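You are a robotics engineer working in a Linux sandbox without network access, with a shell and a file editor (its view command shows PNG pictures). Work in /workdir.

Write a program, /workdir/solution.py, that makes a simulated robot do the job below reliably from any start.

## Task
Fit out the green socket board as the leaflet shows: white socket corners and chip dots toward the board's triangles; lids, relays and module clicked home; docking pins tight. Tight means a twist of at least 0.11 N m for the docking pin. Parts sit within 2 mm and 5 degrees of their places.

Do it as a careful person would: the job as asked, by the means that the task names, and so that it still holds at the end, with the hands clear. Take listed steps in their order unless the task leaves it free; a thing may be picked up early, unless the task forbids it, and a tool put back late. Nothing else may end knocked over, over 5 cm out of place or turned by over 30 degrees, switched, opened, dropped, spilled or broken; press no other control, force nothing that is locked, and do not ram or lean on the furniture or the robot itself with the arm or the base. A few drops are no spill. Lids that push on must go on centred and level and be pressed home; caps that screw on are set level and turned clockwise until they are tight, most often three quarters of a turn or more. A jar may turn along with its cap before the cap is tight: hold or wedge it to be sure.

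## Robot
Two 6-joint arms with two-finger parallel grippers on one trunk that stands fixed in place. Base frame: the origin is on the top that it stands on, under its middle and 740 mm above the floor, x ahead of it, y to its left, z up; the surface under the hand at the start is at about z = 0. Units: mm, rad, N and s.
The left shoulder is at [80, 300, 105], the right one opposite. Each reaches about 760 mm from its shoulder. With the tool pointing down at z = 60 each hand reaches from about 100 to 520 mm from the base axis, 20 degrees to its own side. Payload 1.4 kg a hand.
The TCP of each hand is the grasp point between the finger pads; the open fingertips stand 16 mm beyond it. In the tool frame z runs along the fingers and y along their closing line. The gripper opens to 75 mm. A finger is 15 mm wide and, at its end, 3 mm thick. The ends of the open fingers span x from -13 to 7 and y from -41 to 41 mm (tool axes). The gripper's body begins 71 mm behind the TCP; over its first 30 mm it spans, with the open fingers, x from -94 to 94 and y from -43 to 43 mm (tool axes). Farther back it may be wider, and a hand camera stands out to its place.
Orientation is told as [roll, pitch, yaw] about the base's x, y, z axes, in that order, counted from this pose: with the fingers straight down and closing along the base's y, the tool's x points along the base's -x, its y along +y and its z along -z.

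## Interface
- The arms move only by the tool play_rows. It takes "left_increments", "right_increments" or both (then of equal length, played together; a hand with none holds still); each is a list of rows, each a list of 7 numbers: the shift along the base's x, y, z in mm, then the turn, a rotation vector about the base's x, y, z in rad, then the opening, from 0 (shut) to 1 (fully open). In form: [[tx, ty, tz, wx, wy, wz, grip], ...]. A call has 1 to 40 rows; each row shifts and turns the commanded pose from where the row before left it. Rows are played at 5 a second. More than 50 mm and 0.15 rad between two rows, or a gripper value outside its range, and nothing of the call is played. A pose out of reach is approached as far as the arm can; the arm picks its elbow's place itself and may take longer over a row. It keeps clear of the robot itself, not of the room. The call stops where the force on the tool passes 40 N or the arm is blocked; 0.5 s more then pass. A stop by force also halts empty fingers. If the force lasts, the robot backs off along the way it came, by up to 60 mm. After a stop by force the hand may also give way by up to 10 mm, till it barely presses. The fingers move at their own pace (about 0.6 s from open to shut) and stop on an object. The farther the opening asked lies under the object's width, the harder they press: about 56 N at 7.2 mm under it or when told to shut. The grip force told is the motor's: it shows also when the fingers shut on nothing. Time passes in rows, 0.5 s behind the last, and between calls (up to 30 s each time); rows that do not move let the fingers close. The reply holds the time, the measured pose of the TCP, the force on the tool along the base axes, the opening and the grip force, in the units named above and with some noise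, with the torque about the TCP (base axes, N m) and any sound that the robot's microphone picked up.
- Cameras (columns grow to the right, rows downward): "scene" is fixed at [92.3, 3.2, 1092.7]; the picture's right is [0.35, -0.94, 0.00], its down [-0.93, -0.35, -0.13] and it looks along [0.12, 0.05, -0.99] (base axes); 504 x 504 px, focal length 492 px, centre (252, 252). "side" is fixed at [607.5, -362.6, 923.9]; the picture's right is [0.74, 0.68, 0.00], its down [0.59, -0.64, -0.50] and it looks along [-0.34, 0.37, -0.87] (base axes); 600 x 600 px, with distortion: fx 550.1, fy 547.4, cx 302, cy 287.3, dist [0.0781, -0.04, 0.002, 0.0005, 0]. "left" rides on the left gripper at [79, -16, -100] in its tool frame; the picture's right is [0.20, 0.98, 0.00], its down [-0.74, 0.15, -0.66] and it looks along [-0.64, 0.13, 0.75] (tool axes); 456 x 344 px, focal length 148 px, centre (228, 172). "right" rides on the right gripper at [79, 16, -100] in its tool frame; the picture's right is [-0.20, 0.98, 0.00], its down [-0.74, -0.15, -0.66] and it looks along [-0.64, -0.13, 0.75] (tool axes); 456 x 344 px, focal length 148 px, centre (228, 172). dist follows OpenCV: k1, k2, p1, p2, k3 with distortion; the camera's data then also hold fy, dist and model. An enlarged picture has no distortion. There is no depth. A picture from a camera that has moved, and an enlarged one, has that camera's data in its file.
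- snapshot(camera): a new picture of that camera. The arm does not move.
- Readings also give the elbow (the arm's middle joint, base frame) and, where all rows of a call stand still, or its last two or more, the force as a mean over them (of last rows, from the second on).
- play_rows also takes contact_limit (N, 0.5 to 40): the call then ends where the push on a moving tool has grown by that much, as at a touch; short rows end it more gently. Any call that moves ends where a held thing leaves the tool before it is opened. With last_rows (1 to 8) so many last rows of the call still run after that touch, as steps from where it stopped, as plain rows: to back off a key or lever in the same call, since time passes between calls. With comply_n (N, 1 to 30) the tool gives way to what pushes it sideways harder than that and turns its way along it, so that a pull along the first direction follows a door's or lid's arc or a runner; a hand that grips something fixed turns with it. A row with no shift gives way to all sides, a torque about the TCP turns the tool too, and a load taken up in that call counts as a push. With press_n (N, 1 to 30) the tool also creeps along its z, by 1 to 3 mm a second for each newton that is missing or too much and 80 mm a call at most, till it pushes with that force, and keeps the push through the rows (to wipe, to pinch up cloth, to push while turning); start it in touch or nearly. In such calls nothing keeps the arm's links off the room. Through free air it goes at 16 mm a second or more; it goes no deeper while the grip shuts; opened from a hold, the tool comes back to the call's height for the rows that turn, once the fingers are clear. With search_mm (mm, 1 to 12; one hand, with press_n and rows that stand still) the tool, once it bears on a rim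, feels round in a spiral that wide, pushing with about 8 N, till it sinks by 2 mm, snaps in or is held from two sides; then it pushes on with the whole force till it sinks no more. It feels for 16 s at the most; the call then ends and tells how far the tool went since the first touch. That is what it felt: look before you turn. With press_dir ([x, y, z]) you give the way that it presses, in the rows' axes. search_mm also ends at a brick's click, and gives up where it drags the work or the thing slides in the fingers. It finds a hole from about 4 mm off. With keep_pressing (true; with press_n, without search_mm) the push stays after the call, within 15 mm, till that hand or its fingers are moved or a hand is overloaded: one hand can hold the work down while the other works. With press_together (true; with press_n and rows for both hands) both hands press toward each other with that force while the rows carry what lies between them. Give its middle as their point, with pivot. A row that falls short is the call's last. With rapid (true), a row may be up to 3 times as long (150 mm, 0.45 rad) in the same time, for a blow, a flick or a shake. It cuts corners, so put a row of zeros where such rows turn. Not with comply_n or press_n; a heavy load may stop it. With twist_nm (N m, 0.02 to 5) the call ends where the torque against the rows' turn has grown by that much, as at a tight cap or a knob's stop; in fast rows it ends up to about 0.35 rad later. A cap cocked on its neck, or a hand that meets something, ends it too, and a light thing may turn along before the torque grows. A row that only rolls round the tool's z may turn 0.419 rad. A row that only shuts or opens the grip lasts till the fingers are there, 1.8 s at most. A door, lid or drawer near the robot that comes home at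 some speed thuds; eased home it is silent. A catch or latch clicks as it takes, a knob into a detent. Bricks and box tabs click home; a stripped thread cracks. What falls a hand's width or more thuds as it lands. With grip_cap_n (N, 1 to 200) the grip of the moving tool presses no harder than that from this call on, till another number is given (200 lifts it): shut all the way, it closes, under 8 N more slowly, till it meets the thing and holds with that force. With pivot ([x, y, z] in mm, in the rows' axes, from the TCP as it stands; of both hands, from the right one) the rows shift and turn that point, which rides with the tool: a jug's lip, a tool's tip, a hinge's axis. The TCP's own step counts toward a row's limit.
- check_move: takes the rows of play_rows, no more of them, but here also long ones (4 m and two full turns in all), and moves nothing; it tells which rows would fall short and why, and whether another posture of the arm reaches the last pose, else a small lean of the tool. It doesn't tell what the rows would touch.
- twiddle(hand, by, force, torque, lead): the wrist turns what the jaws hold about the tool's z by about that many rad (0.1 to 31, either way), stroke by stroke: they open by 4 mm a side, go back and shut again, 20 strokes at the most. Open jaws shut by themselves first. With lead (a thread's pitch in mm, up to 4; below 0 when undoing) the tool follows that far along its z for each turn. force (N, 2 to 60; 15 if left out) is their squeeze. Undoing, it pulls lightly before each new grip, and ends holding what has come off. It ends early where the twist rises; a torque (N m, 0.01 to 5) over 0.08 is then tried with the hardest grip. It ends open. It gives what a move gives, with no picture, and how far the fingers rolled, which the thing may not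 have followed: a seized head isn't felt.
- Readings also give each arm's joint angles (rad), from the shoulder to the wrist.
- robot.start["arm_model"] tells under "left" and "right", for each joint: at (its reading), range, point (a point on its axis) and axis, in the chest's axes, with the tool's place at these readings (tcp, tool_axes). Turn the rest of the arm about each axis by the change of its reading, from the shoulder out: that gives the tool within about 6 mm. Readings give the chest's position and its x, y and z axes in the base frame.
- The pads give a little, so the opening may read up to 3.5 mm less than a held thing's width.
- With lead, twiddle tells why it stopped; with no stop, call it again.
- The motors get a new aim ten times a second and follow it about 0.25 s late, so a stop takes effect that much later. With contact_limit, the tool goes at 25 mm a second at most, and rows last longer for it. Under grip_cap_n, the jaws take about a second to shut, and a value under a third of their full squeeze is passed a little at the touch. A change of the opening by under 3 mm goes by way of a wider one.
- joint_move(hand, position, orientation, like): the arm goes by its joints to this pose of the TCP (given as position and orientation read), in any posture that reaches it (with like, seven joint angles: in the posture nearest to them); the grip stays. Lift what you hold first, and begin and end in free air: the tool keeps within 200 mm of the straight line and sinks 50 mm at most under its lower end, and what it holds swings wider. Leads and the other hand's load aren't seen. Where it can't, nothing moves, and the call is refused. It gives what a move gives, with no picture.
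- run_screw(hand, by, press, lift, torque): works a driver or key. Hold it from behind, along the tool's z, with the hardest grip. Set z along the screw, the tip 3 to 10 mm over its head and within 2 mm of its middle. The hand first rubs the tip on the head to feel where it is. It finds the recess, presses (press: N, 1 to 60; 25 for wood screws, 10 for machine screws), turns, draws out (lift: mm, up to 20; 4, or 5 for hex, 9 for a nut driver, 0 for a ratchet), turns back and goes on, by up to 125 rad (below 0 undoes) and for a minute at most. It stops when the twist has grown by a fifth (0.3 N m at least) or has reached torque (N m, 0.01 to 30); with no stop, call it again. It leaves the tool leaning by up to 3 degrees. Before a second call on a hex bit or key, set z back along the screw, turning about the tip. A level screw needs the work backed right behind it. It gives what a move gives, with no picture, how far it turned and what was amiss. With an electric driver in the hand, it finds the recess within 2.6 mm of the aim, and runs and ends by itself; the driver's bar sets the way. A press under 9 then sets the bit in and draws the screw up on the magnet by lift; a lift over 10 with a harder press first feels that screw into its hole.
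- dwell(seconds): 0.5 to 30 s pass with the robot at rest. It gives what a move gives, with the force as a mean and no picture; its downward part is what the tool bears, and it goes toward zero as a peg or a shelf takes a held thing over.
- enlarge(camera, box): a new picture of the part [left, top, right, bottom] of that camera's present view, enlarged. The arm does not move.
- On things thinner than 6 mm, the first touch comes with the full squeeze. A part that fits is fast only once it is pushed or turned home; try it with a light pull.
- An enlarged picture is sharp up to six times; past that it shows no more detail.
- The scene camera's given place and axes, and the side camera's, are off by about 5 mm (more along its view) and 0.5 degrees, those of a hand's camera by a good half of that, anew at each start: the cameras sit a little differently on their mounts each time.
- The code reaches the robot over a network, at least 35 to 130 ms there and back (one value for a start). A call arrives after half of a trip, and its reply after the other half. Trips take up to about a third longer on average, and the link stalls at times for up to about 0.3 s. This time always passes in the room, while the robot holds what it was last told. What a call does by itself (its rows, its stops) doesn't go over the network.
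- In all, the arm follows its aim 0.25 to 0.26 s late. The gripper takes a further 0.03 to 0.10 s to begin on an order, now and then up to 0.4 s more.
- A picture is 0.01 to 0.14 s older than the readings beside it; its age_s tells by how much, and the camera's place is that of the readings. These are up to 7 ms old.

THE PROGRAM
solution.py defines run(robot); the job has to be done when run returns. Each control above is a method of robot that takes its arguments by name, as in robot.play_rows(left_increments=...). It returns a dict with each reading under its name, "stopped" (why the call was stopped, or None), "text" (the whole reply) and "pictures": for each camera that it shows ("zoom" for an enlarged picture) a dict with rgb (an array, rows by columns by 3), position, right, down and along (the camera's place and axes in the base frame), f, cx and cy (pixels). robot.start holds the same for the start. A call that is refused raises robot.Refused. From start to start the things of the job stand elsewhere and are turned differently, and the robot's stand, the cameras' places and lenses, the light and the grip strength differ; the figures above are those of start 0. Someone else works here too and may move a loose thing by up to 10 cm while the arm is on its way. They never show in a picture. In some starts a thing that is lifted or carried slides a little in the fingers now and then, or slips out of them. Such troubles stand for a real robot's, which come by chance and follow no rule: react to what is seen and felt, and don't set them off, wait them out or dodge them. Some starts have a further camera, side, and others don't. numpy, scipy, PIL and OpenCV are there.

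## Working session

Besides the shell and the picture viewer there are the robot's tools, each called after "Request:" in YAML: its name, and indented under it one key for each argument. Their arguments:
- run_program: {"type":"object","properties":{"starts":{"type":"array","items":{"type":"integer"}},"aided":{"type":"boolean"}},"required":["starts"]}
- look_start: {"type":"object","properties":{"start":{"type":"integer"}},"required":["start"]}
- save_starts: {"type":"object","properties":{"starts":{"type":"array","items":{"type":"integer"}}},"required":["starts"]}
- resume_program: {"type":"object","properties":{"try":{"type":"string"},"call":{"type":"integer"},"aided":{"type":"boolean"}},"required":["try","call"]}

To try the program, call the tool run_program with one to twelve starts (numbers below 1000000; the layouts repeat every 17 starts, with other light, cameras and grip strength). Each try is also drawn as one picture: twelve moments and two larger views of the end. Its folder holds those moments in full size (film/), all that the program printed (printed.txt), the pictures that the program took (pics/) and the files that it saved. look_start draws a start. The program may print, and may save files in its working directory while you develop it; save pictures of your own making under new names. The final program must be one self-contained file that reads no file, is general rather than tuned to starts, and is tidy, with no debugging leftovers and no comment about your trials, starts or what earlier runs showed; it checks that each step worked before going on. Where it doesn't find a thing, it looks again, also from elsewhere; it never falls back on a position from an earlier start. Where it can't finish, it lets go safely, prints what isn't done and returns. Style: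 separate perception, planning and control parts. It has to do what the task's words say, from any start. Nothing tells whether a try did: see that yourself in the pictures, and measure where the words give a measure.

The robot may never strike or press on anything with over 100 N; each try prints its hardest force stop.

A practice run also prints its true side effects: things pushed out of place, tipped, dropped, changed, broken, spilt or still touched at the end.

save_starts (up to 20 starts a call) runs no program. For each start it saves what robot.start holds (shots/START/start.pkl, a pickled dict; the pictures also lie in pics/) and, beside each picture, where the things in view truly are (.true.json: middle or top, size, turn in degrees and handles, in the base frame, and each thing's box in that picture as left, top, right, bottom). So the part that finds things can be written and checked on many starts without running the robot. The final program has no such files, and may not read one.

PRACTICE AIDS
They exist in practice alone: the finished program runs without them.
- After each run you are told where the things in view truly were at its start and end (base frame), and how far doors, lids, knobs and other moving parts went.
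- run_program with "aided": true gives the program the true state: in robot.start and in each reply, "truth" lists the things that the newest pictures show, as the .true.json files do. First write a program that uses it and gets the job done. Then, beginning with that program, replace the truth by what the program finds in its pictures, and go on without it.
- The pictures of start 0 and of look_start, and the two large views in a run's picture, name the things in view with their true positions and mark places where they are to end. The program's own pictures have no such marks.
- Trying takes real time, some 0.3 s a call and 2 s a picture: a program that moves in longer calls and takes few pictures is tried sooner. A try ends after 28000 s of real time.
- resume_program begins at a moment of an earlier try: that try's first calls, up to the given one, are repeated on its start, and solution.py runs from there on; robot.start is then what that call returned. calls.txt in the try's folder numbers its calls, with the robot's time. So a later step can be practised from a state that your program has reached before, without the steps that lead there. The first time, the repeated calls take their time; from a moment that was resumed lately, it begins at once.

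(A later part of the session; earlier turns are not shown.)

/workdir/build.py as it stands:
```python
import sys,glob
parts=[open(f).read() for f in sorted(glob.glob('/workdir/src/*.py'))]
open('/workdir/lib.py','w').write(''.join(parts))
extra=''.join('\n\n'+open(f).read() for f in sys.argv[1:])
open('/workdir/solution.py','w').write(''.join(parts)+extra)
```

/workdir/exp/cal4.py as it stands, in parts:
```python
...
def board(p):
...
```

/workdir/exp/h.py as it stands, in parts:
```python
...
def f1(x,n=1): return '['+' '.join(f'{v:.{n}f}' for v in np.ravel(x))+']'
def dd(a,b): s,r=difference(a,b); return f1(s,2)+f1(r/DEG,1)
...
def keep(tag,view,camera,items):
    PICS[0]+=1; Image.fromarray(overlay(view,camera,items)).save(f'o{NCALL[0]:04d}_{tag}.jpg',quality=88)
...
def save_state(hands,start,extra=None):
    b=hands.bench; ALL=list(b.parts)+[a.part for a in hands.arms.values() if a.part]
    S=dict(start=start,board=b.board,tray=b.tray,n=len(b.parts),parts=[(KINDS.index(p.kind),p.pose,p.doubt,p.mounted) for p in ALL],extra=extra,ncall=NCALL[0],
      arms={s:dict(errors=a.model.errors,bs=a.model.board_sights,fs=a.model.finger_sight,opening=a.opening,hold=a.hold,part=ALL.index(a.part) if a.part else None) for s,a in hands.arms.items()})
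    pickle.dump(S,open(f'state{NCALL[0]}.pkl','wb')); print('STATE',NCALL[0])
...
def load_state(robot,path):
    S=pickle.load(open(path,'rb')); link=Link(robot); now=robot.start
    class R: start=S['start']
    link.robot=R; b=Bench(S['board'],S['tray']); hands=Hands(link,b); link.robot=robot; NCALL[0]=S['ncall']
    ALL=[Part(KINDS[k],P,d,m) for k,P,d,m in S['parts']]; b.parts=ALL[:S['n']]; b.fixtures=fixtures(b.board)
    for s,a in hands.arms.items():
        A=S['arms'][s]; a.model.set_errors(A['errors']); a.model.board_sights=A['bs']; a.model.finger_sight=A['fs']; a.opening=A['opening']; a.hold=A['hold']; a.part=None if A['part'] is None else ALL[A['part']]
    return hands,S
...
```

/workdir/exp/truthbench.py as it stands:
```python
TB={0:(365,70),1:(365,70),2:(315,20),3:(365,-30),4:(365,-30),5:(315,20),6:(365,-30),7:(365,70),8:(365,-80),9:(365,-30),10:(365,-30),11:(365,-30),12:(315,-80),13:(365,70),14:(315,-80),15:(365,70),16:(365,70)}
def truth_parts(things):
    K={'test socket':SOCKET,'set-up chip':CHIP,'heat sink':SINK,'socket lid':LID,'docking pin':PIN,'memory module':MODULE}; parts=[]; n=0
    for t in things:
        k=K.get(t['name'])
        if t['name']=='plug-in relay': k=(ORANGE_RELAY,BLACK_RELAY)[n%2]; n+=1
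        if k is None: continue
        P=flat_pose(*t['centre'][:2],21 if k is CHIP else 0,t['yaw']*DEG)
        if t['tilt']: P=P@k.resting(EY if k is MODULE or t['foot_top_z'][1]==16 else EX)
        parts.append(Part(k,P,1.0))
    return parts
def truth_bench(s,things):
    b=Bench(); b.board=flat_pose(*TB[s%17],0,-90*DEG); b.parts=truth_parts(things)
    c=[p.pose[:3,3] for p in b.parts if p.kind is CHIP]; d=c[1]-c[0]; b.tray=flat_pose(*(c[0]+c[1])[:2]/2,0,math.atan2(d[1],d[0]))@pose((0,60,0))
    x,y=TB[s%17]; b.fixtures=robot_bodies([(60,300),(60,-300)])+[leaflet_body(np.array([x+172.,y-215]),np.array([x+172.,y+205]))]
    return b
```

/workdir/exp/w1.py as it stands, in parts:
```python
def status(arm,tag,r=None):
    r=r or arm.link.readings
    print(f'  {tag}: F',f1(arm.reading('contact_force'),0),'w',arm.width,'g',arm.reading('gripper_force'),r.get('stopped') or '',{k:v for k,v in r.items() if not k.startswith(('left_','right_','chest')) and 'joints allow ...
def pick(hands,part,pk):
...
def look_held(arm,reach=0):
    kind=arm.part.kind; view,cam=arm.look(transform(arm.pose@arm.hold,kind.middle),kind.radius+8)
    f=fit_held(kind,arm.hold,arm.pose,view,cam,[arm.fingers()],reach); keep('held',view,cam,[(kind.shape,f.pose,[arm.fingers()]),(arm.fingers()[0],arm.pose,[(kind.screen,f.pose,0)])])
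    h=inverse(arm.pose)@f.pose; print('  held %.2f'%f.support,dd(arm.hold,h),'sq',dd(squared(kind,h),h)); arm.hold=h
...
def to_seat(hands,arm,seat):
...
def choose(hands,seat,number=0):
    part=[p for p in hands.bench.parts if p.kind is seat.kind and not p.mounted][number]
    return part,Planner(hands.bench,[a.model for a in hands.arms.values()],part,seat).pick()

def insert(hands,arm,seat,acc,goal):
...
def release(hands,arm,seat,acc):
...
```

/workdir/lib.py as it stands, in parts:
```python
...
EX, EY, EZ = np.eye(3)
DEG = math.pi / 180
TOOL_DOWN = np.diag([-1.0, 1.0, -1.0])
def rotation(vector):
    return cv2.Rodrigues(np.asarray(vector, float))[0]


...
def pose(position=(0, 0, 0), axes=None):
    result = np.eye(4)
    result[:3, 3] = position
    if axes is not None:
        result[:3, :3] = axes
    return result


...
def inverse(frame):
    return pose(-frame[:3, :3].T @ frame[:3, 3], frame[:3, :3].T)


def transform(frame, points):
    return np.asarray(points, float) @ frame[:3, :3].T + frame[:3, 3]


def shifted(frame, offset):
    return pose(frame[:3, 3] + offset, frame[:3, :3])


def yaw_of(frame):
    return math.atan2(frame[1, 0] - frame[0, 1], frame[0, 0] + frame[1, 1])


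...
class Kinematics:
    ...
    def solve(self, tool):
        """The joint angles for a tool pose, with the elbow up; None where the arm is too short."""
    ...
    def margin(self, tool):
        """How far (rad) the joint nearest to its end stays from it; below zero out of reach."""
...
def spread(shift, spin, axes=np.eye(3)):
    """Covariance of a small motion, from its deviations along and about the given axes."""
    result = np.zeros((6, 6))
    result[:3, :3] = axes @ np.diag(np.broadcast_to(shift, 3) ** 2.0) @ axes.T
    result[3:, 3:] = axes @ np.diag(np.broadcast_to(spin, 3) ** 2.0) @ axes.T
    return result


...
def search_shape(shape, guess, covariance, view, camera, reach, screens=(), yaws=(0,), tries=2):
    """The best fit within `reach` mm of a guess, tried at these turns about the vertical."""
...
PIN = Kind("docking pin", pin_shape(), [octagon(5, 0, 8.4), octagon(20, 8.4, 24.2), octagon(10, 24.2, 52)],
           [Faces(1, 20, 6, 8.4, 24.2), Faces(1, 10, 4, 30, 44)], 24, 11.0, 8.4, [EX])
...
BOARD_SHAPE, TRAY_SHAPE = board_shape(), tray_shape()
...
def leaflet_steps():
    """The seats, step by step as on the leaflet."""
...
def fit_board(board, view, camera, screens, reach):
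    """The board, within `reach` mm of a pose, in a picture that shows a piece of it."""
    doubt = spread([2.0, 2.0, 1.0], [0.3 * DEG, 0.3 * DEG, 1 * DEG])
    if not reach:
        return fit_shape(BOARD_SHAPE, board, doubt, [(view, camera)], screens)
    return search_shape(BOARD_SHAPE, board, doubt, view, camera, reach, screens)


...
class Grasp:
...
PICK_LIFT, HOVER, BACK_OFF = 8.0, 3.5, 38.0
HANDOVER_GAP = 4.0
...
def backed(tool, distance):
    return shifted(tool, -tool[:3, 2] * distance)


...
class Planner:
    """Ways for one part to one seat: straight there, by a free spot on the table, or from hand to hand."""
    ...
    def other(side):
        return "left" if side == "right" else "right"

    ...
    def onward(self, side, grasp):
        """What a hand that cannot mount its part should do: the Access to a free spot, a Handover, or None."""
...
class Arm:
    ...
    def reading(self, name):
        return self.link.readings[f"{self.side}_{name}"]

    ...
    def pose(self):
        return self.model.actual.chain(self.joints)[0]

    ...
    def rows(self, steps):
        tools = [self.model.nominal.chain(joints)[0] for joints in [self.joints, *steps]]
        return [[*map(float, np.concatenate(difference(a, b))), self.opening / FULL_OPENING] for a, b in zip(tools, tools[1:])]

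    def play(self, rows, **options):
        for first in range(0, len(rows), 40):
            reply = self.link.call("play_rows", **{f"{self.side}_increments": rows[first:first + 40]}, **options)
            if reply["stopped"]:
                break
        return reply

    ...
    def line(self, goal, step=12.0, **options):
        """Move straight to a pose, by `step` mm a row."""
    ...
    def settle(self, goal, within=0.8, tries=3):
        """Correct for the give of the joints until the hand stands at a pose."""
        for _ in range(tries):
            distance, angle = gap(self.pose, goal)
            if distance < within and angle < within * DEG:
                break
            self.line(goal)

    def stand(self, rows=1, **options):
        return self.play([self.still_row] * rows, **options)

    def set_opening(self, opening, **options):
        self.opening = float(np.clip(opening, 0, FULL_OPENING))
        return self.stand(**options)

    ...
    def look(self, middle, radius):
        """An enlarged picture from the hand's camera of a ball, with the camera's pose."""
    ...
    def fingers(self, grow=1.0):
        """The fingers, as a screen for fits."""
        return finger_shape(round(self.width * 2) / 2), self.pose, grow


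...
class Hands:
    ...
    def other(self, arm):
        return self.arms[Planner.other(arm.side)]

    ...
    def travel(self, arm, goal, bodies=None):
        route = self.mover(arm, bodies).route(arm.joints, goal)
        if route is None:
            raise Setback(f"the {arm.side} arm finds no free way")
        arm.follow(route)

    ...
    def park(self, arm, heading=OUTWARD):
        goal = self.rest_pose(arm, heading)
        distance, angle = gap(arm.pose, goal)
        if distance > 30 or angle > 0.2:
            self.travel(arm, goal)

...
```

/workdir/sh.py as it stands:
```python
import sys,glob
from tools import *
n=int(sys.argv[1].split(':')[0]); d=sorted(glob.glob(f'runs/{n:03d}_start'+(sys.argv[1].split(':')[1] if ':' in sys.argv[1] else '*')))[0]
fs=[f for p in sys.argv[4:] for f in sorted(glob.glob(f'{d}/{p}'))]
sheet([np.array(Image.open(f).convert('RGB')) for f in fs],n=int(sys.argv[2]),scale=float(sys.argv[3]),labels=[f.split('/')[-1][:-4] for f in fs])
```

View /tmp/s.png

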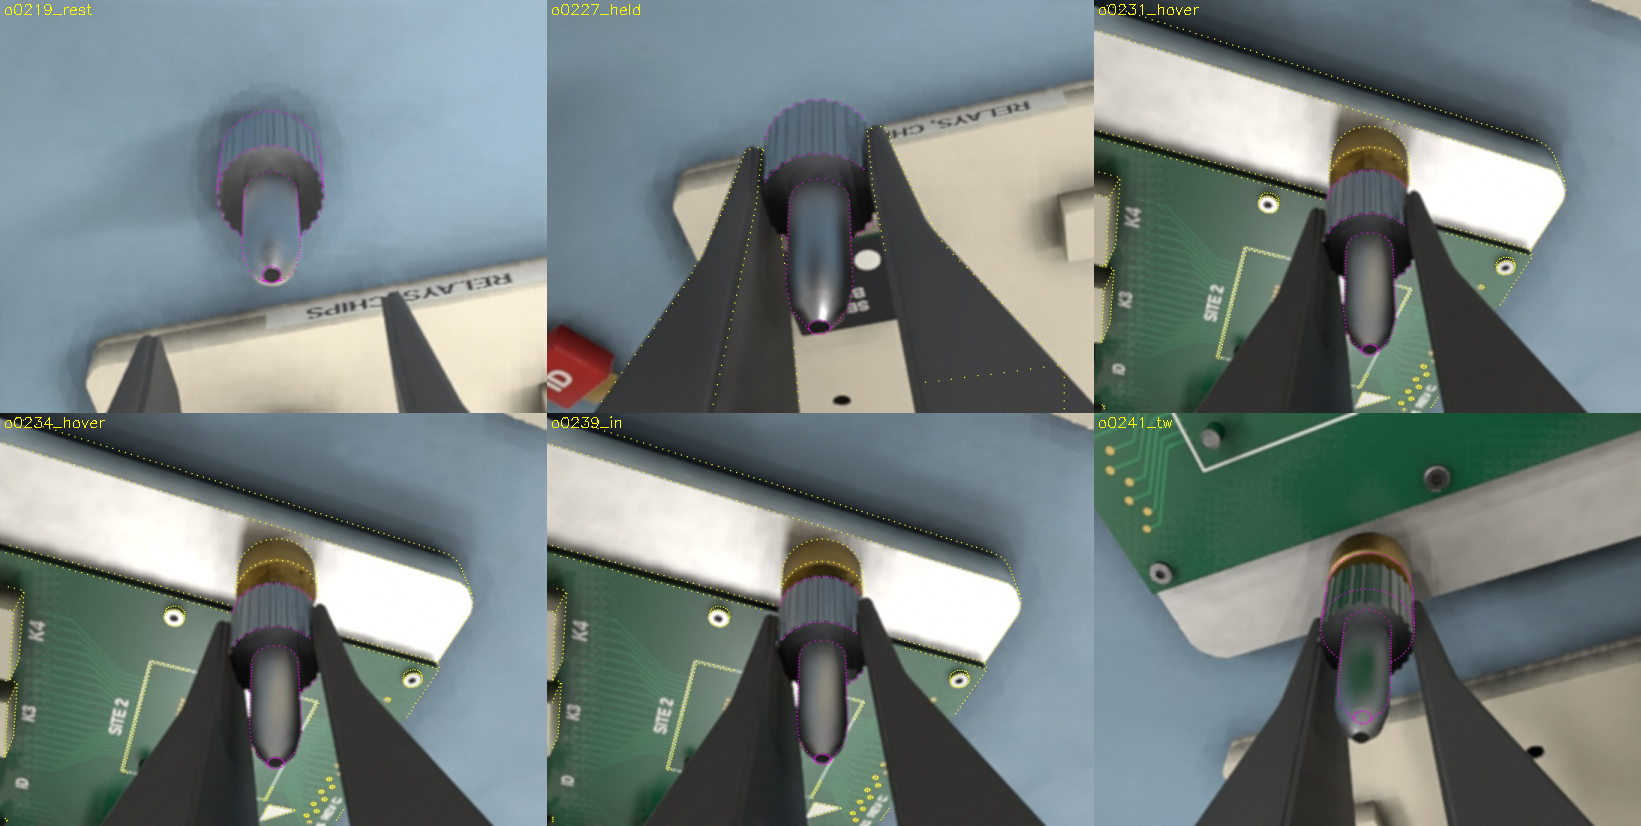

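View /workdir/runs/012_start3/film.png

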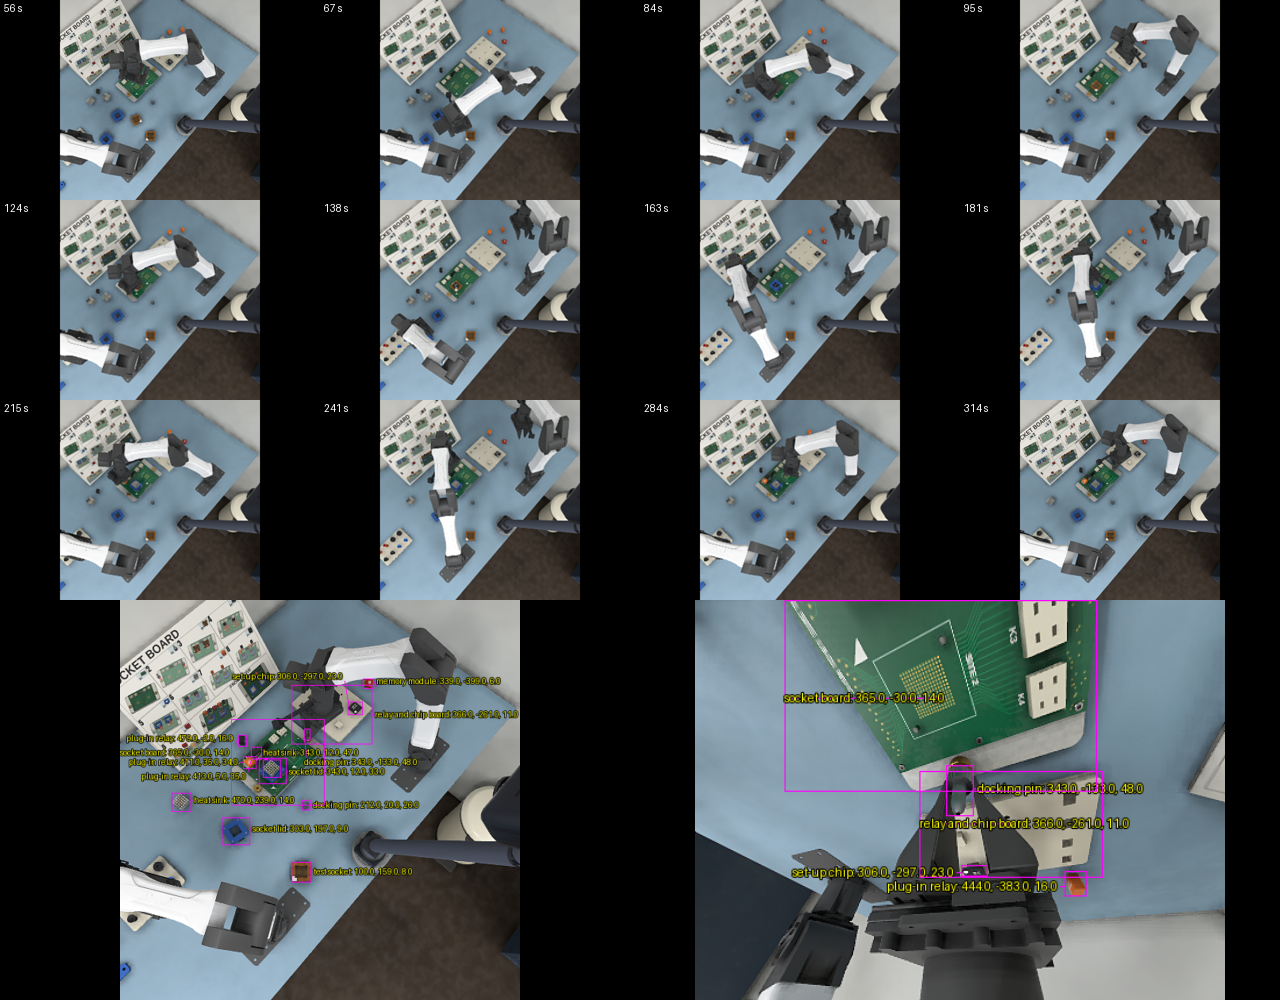

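```bash
cd /workdir && cat >> exp/w1.py <<'EOF'
def pin_state(hands,arm,place,tag):
    bench=hands.bench; view,cam=arm.look(place[:3,3]+EZ*25,50); scr=[arm.fingers()]
    b=fit_board(bench.board,view,cam,scr+[(PIN.screen,shifted(place,EZ*3),2)],4); g=b.pose@inverse(bench.board)@place
    f=search_shape(PIN.shape,shifted(g,EZ*3),spread([.4,.4,4],[3*DEG,3*DEG,.1*DEG]),view,cam,4,scr+[(BOARD_SHAPE,b.pose,-.3)]); keep(tag,view,cam,[(PIN.shape,f.pose,scr),(BOARD_SHAPE,b.pose,scr)])
    print(f'  {tag} %.2f %.2f'%(f.support,b.support),'board',f1(g[:3,3]-place[:3,3]),'pin',f1(f.pose[:3,3]-g[:3,3]),f1(f.pose[:2,2]/DEG),'tool',f1(arm.pose[:3,3]-g[:3,3]))
    return g,f.pose
def roll_pose(goal,yaw,z): return pose(goal[:3,3]+EZ*z,rotation(EZ*yaw)@TOOL_DOWN)
def sweep(arm,goal,y0,y1,z0,z1,**o):
    n=math.ceil(abs(y1-y0)/.12); return arm.play(arm.rows([arm.model.actual.solve(roll_pose(goal,y,z)) for y,z in zip(np.linspace(y0,y1,n+1)[1:],np.linspace(z0,z1,n+1)[1:])]),**o)
def tool_yaw(arm): return yaw_of(pose(axes=arm.pose[:3,:3]@TOOL_DOWN))
EOF
cat > exp/e5.py <<'EOF'
def run(robot):
    hands,S=load_state(robot,'/workdir/runs/010_start3/state50.pkl'); steps=leaflet_steps()
    seat=steps[0][1]; part,pk=choose(hands,seat,1); arm=pick(hands,part,pk); acc,goal=to_seat(hands,arm,seat)
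    T=goal@inverse(arm.hold); up=arm.hold[2,3]
    for z in (7,3):
        arm.line(shifted(T,EZ*z),2); status(arm,f'z{z} '+dd(T,arm.pose))
    g,p=pin_state(hands,arm,acc.place,'in'); save_state(hands,S['start'])
    ys=[y for y in np.arange(-170,200,5)*DEG if arm.model.actual.margin(roll_pose(goal,y,up+3))>.1]; print('yaws',ys[0]/DEG,ys[-1]/DEG,len(ys),'now',tool_yaw(arm)/DEG)
    hi,lo=ys[-1]-.2,ys[0]+.2
    for k in range(7):
        z=p[2,3]-g[2,3]+up
        r=sweep(arm,goal,tool_yaw(arm),lo,z-1,z-2,twist_nm=0.2); status(arm,'turned to %.0f tq '%(tool_yaw(arm)/DEG)+f1(arm.reading('wrist_torque'),2))
        arm.set_opening(30); g,p=pin_state(hands,arm,acc.place,'open')
        z=p[2,3]-g[2,3]+up
        sweep(arm,goal,tool_yaw(arm),hi,z,z); g,p=pin_state(hands,arm,acc.place,'back'); arm.settle(roll_pose(g,hi,z))
        arm.set_opening(0,grip_cap_n=20)
EOF
python3 build.py exp/h.py exp/w1.py exp/e5.py
```

```text
(no output)
```

Request:
resume_program:
  try: "010_start3"
  call: 50

```text
start 3: the program ran to its end; ended at 215 s after 75 calls; force stops 0; side effects: lb pin1 is still touched; picture: runs/013_start3/film.png
truly, at the start (base frame, mm): test socket middle [215.0, 147.0, 8.0], turned -22.0 degrees; set-up chip middle [306.0, -225.0, 23.0], turned 180.0 degrees; heat sink middle [421.0, 165.0, 14.0], turned 13.0 degrees; test socket middle [100.0, 159.0, 8.0], turned -138.0 degrees; set-up chip middle [306.0, -297.0, 23.0], turned -90.0 degrees; heat sink middle [470.0, 239.0, 14.0], turned -176.0 degrees; socket lid middle [256.0, 324.0, 9.0], turned 87.0 degrees; docking pin middle [212.0, 20.0, 26.0], turned 20.0 degrees; socket lid middle [303.0, 197.0, 9.0], turned -13.0 degrees; docking pin middle [232.0, -284.0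, 26.0], turned 135.0 degrees; plug-in relay middle [395.0, -450.0, 16.0], turned 170.0 degrees; plug-in relay middle [481.0, 174.0, 16.0], turned -52.0 degrees; plug-in relay middle [444.0, -383.0, 16.0], turned 79.0 degrees; plug-in relay middle [479.0, -2.0, 16.0], turned -49.0 degrees; memory module middle [339.0, -399.0, 6.0], turned -60.0 degrees; relay and chip board middle [366.0, -261.0, 11.0], turned -90.0 degrees
truly, at the end (base frame, mm): test socket middle [215.0, 147.0, 8.0], turned -22.0 degrees; set-up chip middle [306.0, -225.0, 23.0], turned 180.0 degrees; heat sink middle [421.0, 165.0, 14.0], turned 13.0 degrees; test socket middle [100.0, 159.0, 8.0], turned -138.0 degrees; set-up chip middle [306.0, -297.0, 23.0], turned -90.0 degrees; heat sink middle [470.0, 239.0, 14.0], turned -176.0 degrees; socket lid middle [256.0, 324.0, 9.0], turned 87.0 degrees; docking pin middle [212.0, 20.0, 26.0], turned 20.0 degrees; socket lid middle [303.0, 197.0, 9.0], turned -13.0 degrees; docking pin middle [343.0, -133.0, 44.0], turned -124.0 degrees; plug-in relay middle [395.0, -450.0, 16.0], turned 170.0 degrees; plug-in relay middle [481.0, 174.0, 16.0], turned -52.0 degrees; plug-in relay middle [444.0, -383.0, 16.0], turned 79.0 degrees; plug-in relay middle [479.0, -2.0, 16.0], turned -49.0 degrees; memory module middle [339.0, -399.0, 6.0], turned -60.0 degrees; socket board middle [365.0, -30.0, 14.0], turned -90.0 degrees
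]
  settled [0.51 -0.31 0.17][-0.2 -0.2 0.1]
  shut: F [-2 0 -0] w 18.5 g 55.0  
  moved by shutting [-0.10 -0.50 -0.29][-0.1 -0.0 -0.1]
  up: F [3 -0 0] w 18.5 g 55.1  
  held 0.59 [0.27 -1.00 0.06][-0.7 1.0 0.1] sq [-0.00 -0.03 -0.00][-1.0 -0.0 0.0]
  hover held 0.64 [0.15 -0.14 0.57][0.3 1.1 0.0] board 0.65 [-1.14 0.37 -0.13][-0.1 0.1 0.2] OFF [1.59 0.38 11.92][-0.7 -0.9 -0.3]
  hover held 0.66 [-0.07 0.03 0.21][-0.1 0.1 0.1] board 0.65 [-0.47 -0.83 0.36][-0.1 0.1 -0.0] OFF [-1.12 1.57 9.49][-0.0 0.1 0.1]
  z7 [0.11 -1.13 7.20][-0.0 0.1 0.1]: F [-4 -3 -2] w 18.5 g 54.9  
  z3 [-0.59 1.35 3.85][0.3 0.2 0.3]: F [4 3 4] w 18.5 g 54.4  
  in 0.70 0.65 board [-0.8 -0.7 -0.2] pin [-0.1 0.3 4.9] [-0.4 2.1] tool [-0.5 0.7 32.1]
STATE 71
yaws -90.0 145.0 48 now 120.41517979536945
  turned to -78 tq [-0.28 -0.14 0.11]: F [-0 -0 3] w 18.4 g 55.0  
  open 0.64 0.81 board [-0.8 -1.0 -0.4] pin [0.1 -0.2 4.4] [0.1 -1.8] tool [0.7 -0.9 30.8]
  back 0.70 0.66 board [-1.2 0.2 -0.1] pin [0.1 0.3 4.6] [-0.9 1.5] tool [0.7 -0.7 31.9]
  turned to -78 tq [-0.16 0.07 0.08]: F [5 2 4] w 18.7 g 16.0  
  open 0.65 0.82 board [-1.0 -0.2 -0.2] pin [0.0 -0.2 4.1] [0.1 -1.5] tool [0.5 0.0 30.6]
  back 0.71 0.66 board [-1.0 -0.3 0.3] pin [-0.0 0.3 3.9] [-0.9 1.5] tool [0.3 -0.5 31.2]
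  turned to -78 tq [-0.14 -0.12 0.08]: F [3 2 5] w 18.6 g 16.1  
  open 0.66 0.81 board [-1.3 -0.2 -0.2] pin [-0.0 -0.2 3.4] [0.3 -1.6] tool [0.3 -0.0 31.6]
  back 0.72 0.66 board [-1.0 -0.7 0.3] pin [0.0 0.3 3.3] [-0.9 1.6] tool [1.3 -0.1 29.2]
  turned to -78 tq [-0.05 -0.11 0.07]: F [3 -0 3] w 18.7 g 16.3  
  open 0.67 0.81 board [-0.7 -0.8 -0.6] pin [0.1 -0.3 2.8] [0.0 -1.6] tool [0.0 0.0 30.5]
  back 0.71 0.66 board [-1.1 -0.3 0.0] pin [-0.1 0.3 2.8] [-0.8 1.6] tool [0.7 -0.8 29.8]
  turned to -78 tq [-0.09 -0.09 0.06]: F [3 1 3] w 18.6 g 16.3  
  open 0.63 0.81 board [-1.3 -0.1 -0.5] pin [0.1 -0.3 2.4] [0.1 -1.3] tool [0.3 -0.5 28.6]
  back 0.71 0.66 board [-1.0 -0.6 -0.0] pin [-0.0 0.3 2.2] [-0.7 1.5] tool [1.2 -0.3 29.8]
  turned to -78 tq [-0.15 0.09 0.10]: F [3 2 3] w 18.8 g 16.4  
  open 0.64 0.83 board [-1.1 -0.6 -0.4] pin [0.2 0.4 1.4] [0.1 -2.5] tool [0.2 0.4 29.6]
  back 0.70 0.66 board [-1.1 -0.3 0.1] pin [-0.1 0.3 1.8] [-0.6 1.3] tool [1.1 -1.3 28.2]
  turned to -78 tq [-0.18 0.15 0.04]: F [7 2 1] w 18.5 g 16.5  
  open 0.65 0.82 board [-1.0 -0.7 -0.4] pin [0.2 0.1 1.1] [0.0 -2.0] tool [0.3 0.0 28.3]
  back 0.69 0.66 board [-1.4 0.1 0.0] pin [-0.1 0.3 1.3] [-0.5 1.2] tool [0.4 -1.5 29.2]
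```

```bash
cd /workdir && cat > exp/e5.py <<'EOF'
def run(robot):
    hands,S=load_state(robot,'/workdir/runs/013_start3/state71.pkl'); steps=leaflet_steps(); NCALL[0]=125
    seat=steps[0][1]; arm=hands.arms['right']; place=hands.bench.board@seat.place; up=27.5
    hi,lo=145*DEG-.2,-90*DEG+.2
    g,p=pin_state(hands,arm,place,'in'); goal=g
    for k in range(8):
        z=p[2,3]-g[2,3]+up; y0=tool_yaw(arm); Q=[]
        if k<5:
            r=sweep(arm,goal,y0,lo,z-1,z-2,twist_nm=0.2); Q.append(arm.reading('wrist_torque')[2])
        else:
            for y in np.arange(y0-.25,y0-2.6,-.25):
                r=sweep(arm,goal,y+.25,y,z-1,z-1); Q.append(arm.reading('wrist_torque')[2])
                if r.get('heard'): print('HEARD',r['heard'])
        status(arm,'turned to %.0f tq '%(tool_yaw(arm)/DEG)+f1(Q,2))
        arm.set_opening(30); g,p=pin_state(hands,arm,place,'open')
        z=p[2,3]-g[2,3]+up
        sweep(arm,goal,tool_yaw(arm),hi,z,z); arm.settle(roll_pose(g,hi,z))
        arm.set_opening(0,grip_cap_n=[20,20,20,20,20,35,200,200][k])
EOF
python3 build.py exp/h.py exp/w1.py exp/e5.py
```

```text
(no output)
```

Request:
resume_program:
  try: "013_start3"
  call: 125

```text
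start 3: the program ran to its end; ended at 373 s after 80 calls; force stops 0; side effects: lb pin1 is still touched; picture: runs/014_start3/film.png
truly, at the start (base frame, mm): test socket middle [215.0, 147.0, 8.0], turned -22.0 degrees; set-up chip middle [306.0, -225.0, 23.0], turned 180.0 degrees; heat sink middle [421.0, 165.0, 14.0], turned 13.0 degrees; test socket middle [100.0, 159.0, 8.0], turned -138.0 degrees; set-up chip middle [306.0, -297.0, 23.0], turned -90.0 degrees; heat sink middle [470.0, 239.0, 14.0], turned -176.0 degrees; socket lid middle [256.0, 324.0, 9.0], turned 87.0 degrees; docking pin middle [212.0, 20.0, 26.0], turned 20.0 degrees; socket lid middle [303.0, 197.0, 9.0], turned -13.0 degrees; docking pin middle [232.0, -284.0, 26.0], turned 135.0 degrees; plug-in relay middle [395.0, -450.0, 16.0], turned 170.0 degrees; plug-in relay middle [481.0, 174.0, 16.0], turned -52.0 degrees; plug-in relay middle [444.0, -383.0, 16.0], turned 79.0 degrees; plug-in relay middle [479.0, -2.0, 16.0], turned -49.0 degrees; memory module middle [339.0, -399.0, 6.0], turned -60.0 degrees; relay and chip board middle [366.0, -261.0, 11.0], turned -90.0 degrees
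truly, at the end (base frame, mm): test socket middle [215.0, 147.0, 8.0], turned -22.0 degrees; set-up chip middle [306.0, -225.0, 23.0], turned 180.0 degrees; heat sink middle [421.0, 165.0, 14.0], turned 13.0 degrees; test socket middle [100.0, 159.0, 8.0], turned -138.0 degrees; set-up chip middle [306.0, -297.0, 23.0], turned -90.0 degrees; heat sink middle [470.0, 239.0, 14.0], turned -176.0 degrees; socket lid middle [256.0, 324.0, 9.0], turned 87.0 degrees; docking pin middle [212.0, 20.0, 26.0], turned 20.0 degrees; socket lid middle [303.0, 197.0, 9.0], turned -13.0 degrees; docking pin middle [343.0, -133.0, 42.0], turned -105.0 degrees; plug-in relay middle [395.0, -450.0, 16.0], turned 170.0 degrees; plug-in relay middle [481.0, 174.0, 16.0], turned -52.0 degrees; plug-in relay middle [444.0, -383.0, 16.0], turned 79.0 degrees; plug-in relay middle [479.0, -2.0, 16.0], turned -49.0 degrees; memory module middle [339.0, -399.0, 6.0], turned -60.0 degrees; socket board middle [365.0, -30.0, 14.0], turned -90.0 degrees
  in 0.69 0.66 board [-1.0 -0.5 0.3] pin [-0.1 0.4 1.3] [-0.4 1.0] tool [-0.3 0.5 27.8]
  turned to -78 tq [0.06]: F [6 3 2] w 18.7 g 16.4  
  open 0.64 0.81 board [-1.3 -0.2 -0.5] pin [0.2 -0.1 0.7] [0.1 -1.5] tool [0.3 -0.2 27.6]
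  turned to -78 tq [0.06]: F [4 1 4] w 18.7 g 16.1  
  open 0.64 0.82 board [-1.3 0.1 -0.4] pin [0.2 -0.4 0.2] [-0.0 -1.0] tool [0.2 -0.4 26.4]
  turned to -78 tq [0.04]: F [4 2 5] w 18.7 g 16.0  
  open 0.62 0.83 board [-1.6 0.4 -0.3] pin [0.2 -0.5 -0.1] [0.0 -0.5] tool [0.2 -0.2 26.5]
  turned to -77 tq [0.25]: F [6 3 1] w 18.9 g 18.2  
  open 0.61 0.82 board [-1.1 -0.3 -0.4] pin [0.3 -0.5 -0.2] [-0.2 -0.4] tool [0.3 -0.1 25.7]
  turned to -78 tq [0.15]: F [4 1 1] w 18.9 g 17.2  
  open 0.60 0.82 board [-0.9 -0.3 -0.1] pin [0.3 -0.5 -0.2] [-0.2 -0.4] tool [-0.1 0.3 26.3]
  turned to -9 tq [0.09 0.16 0.15 0.21 0.18 0.20 0.14 0.23 0.10 0.23]: F [-1 0 0] w 18.9 g 17.4  
  open 0.69 0.80 board [-0.9 -1.0 0.1] pin [0.2 0.0 -1.2] [2.3 -0.8] tool [-0.4 0.8 25.7]
  turned to -8 tq [0.20 0.42 0.23 0.41 0.25 0.42 0.19 0.43 0.21 0.44]: F [1 0 3] w 18.9 g 31.6  
  open 0.68 0.80 board [-1.0 -1.0 0.3] pin [0.2 0.0 -1.2] [2.3 -0.8] tool [-0.3 1.1 23.9]
  turned to -8 tq [0.33 0.61 0.41 0.71 0.46 0.68 0.39 0.69 0.40 0.65]: F [4 1 9] w 18.4 g 54.7  
  open 0.70 0.79 board [-0.8 -0.5 0.4] pin [0.1 -0.0 -1.2] [2.4 -0.8] tool [-2.2 0.8 21.8]
```

```bash
cd /workdir
cat >> exp/w1.py <<'EOF'
def hand_over(hands,giver,h):
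    taker=hands.other(giver); part=giver.part; kind=part.kind
    hands.travel(giver,h.place@inverse(giver.hold)); giver.settle(h.place@inverse(giver.hold)); place=giver.pose@giver.hold
    taker.opening=h.grasp.width+2*HANDOVER_GAP; hands.travel(taker,backed(place@h.grasp.tool,BACK_OFF)); taker.stand(); status(taker,'near '+dd(backed(place@h.grasp.tool,BACK_OFF),taker.pose))
    for dist in (18,0):
        view,cam=taker.look(transform(place,kind.middle),kind.radius+15); scr=[taker.fingers(),giver.fingers()]
        f=search_shape(kind.shape,place,spread(2.5,1*DEG),view,cam,8,scr); keep('meet',view,cam,[(kind.shape,f.pose,scr),(giver.fingers()[0],f.pose@inverse(giver.hold),[])])
        print('  meet %.2f'%f.support,dd(place,f.pose)); place=f.pose; T=backed(place@h.grasp.tool,dist)
        r=taker.line(T,4); status(taker,'in '+dd(T,taker.pose)); taker.settle(T)
    taker.set_opening(0); status(taker,'shut'); status(giver,'giver')
    taker.hold=inverse(taker.pose)@place; taker.part=part; giver.set_opening(giver.width+1+2*HANDOVER_GAP); giver.part=None
    giver.line(backed(giver.pose,BACK_OFF),6); status(giver,'backed'); status(taker,'taker'); look_held(taker,5); hands.park(giver); return taker
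EOF
cat > exp/e5.py <<'EOF'
def run(robot):
    hands,S=load_state(robot,'/workdir/runs/010_start3/state50.pkl'); steps=leaflet_steps()
    seat=steps[7][0]; part,pk=choose(hands,seat); print(f1(pk.grasp.tool[:3],2)); arm=pick(hands,part,pk)
    P=Planner(hands.bench,[a.model for a in hands.arms.values()],part,seat); h=P.onward(arm.side,Grasp(inverse(arm.hold),pk.grasp.width)); print(f1(h.grasp.tool[:3],2),f1(h.place[:3,3]))
    save_state(hands,S['start'])
    arm=hand_over(hands,arm,h); acc,goal=to_seat(hands,arm,seat); insert(hands,arm,seat,acc,goal); release(hands,arm,seat,acc)
EOF
python3 build.py exp/h.py exp/w1.py exp/e5.py
```

```text
(no output)
```

Request:
resume_program:
  try: "010_start3"
  call: 50

```text
start 3: the program ran to its end; ended at 128 s after 41 calls; force stops 0; side effects: none; picture: runs/015_start3/film.png
truly, at the start (base frame, mm): test socket middle [215.0, 147.0, 8.0], turned -22.0 degrees; set-up chip middle [306.0, -225.0, 23.0], turned 180.0 degrees; heat sink middle [421.0, 165.0, 14.0], turned 13.0 degrees; test socket middle [100.0, 159.0, 8.0], turned -138.0 degrees; set-up chip middle [306.0, -297.0, 23.0], turned -90.0 degrees; heat sink middle [470.0, 239.0, 14.0], turned -176.0 degrees; socket lid middle [256.0, 324.0, 9.0], turned 87.0 degrees; docking pin middle [212.0, 20.0, 26.0], turned 20.0 degrees; socket lid middle [303.0, 197.0, 9.0], turned -13.0 degrees; docking pin middle [232.0, -284.0, 26.0], turned 135.0 degrees; plug-in relay middle [395.0, -450.0, 16.0], turned 170.0 degrees; plug-in relay middle [481.0, 174.0, 16.0], turned -52.0 degrees; plug-in relay middle [444.0, -383.0, 16.0], turned 79.0 degrees; plug-in relay middle [479.0, -2.0, 16.0], turned -49.0 degrees; memory module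 middle [339.0, -399.0, 6.0], turned -60.0 degrees; relay and chip board middle [366.0, -261.0, 11.0], turned -90.0 degrees
truly, at the end (base frame, mm): test socket middle [215.0, 147.0, 8.0], turned -22.0 degrees; set-up chip middle [306.0, -225.0, 23.0], turned 180.0 degrees; heat sink middle [421.0, 165.0, 14.0], turned 13.0 degrees; test socket middle [100.0, 159.0, 8.0], turned -138.0 degrees; set-up chip middle [306.0, -297.0, 23.0], turned -90.0 degrees; heat sink middle [470.0, 239.0, 14.0], turned -176.0 degrees; socket lid middle [256.0, 324.0, 9.0], turned 87.0 degrees; docking pin middle [212.0, 20.0, 26.0], turned 20.0 degrees; socket lid middle [303.0, 197.0, 9.0], turned -13.0 degrees; docking pin middle [232.0, -284.0, 26.0], turned 135.0 degrees; plug-in relay middle [395.0, -450.0, 16.0], turned 170.0 degrees; plug-in relay middle [481.0, 174.0, 16.0], turned -52.0 degrees; plug-in relay middle [444.0, -383.0, 16.0], turned 79.0 degrees; plug-in relay middle [479.0, -2.0, 16.0], turned -49.0 degrees; memory module middle [411.0, -27.0, 39.0], turned 88.0 degrees; socket board middle [365.0, -30.0, 14.0], turned -90.0 degrees
[-0.00 -1.00 0.00 0.00 0.14 -0.00 -0.99 12.43 0.99 -0.00 0.14 15.38]
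module right clear err [0.10 -0.19 -0.35][0.2 0.0 -0.2]
  rest 0.72 [-1.79 0.16 1.40][0.0 0.5 0.2]
  lifted [-0.41 0.24 -0.27][-0.0 -0.2 -0.1]
  at [0.36 0.24 -0.32][0.1 0.4 0.1]
  settled [0.36 0.24 -0.32][0.1 0.4 0.1]
  shut: F [3 -2 0] w 25.0 g 54.8  
  moved by shutting [-0.39 -0.50 -0.09][0.0 0.2 -0.1]
  up: F [0 1 -2] w 25.0 g 54.8  
  held 0.72 [-0.09 -0.52 0.64][-0.5 0.3 -0.3] sq [0.00 -0.40 -0.00][-0.1 0.0 -0.2]
[0.96 -0.00 -0.28 2.96 -0.00 -1.00 0.00 -0.00 -0.28 0.00 -0.96 36.72] [281.9 -11.6 125.6]
STATE 60
  near [0.07 1.98 -0.59][0.2 -0.4 0.1]: F [2 -2 1] w 20.0 g 0.0  
  meet 0.71 [-1.03 2.28 2.96][-0.5 0.1 -0.2]
  in [-0.66 -0.90 1.16][-0.1 0.0 -0.4]: F [-1 1 1] w 20.0 g 0.1  
  meet 0.70 [-1.34 -0.84 0.29][-0.2 0.5 -0.4]
  in [0.63 0.41 0.68][-0.2 -0.1 0.2]: F [1 0 1] w 20.0 g 0.1  
  shut: F [-1 1 -1] w 10.8 g 54.8  
  giver: F [0 -1 -0] w 24.7 g 55.1  
  backed: F [-5 0 -2] w 33.8 g 0.0  
  taker: F [0 0 0] w 10.8 g 55.0  
  held 0.74 [-2.12 -0.13 1.81][0.6 -0.6 -0.1] sq [0.00 -0.58 -0.00][0.7 -0.0 0.0]
  hover held 0.79 [0.36 0.01 -0.81][-0.2 -0.3 0.7] board 0.79 [-0.58 -0.58 0.88][-0.0 -0.0 -0.2] OFF [-0.43 2.05 9.87][0.2 -0.0 -0.7]
  hover held 0.75 [0.11 0.03 0.01][-0.1 0.2 0.1] board 0.80 [-0.72 -0.49 0.80][-0.1 0.1 -0.1] OFF [0.28 -0.85 10.28][0.3 -0.1 -0.0]
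  mouth [0.54 0.06 9.54][-0.1 -0.4 0.1]: F [7 -6 5] w 10.8 g 55.1  
  down [0.25 0.49 6.53][-0.4 -0.4 0.2]: F [1 -2 14] w 10.8 g 54.5  
  search [1.52 1.56 6.83][-0.9 -0.5 -0.5]: F [-5 4 9] w 10.8 g 55.1  {'the left tool went since the first touch': [0.4, 0.4, -0.1]}
  in held 0.76 [-0.07 0.05 -0.14][-0.1 -0.3 0.1] board 0.80 [0.38 1.21 -1.63][0.1 0.3 0.1] OFF [0.77 -0.74 9.48][-1.3 -0.9 -0.8]
  open [-0.01 -0.15 2.44][-0.2 -0.3 0.1]: F [1 -0 0] w 24.8 g 0.1  
  check 0.44 0.82 [-1.83 0.71 1.73][-1.8 1.9 -2.2]
```

```bash
cd /workdir && ./py sh.py 15 3 0.6 'o*.jpg'
```

```text
(no output)
```

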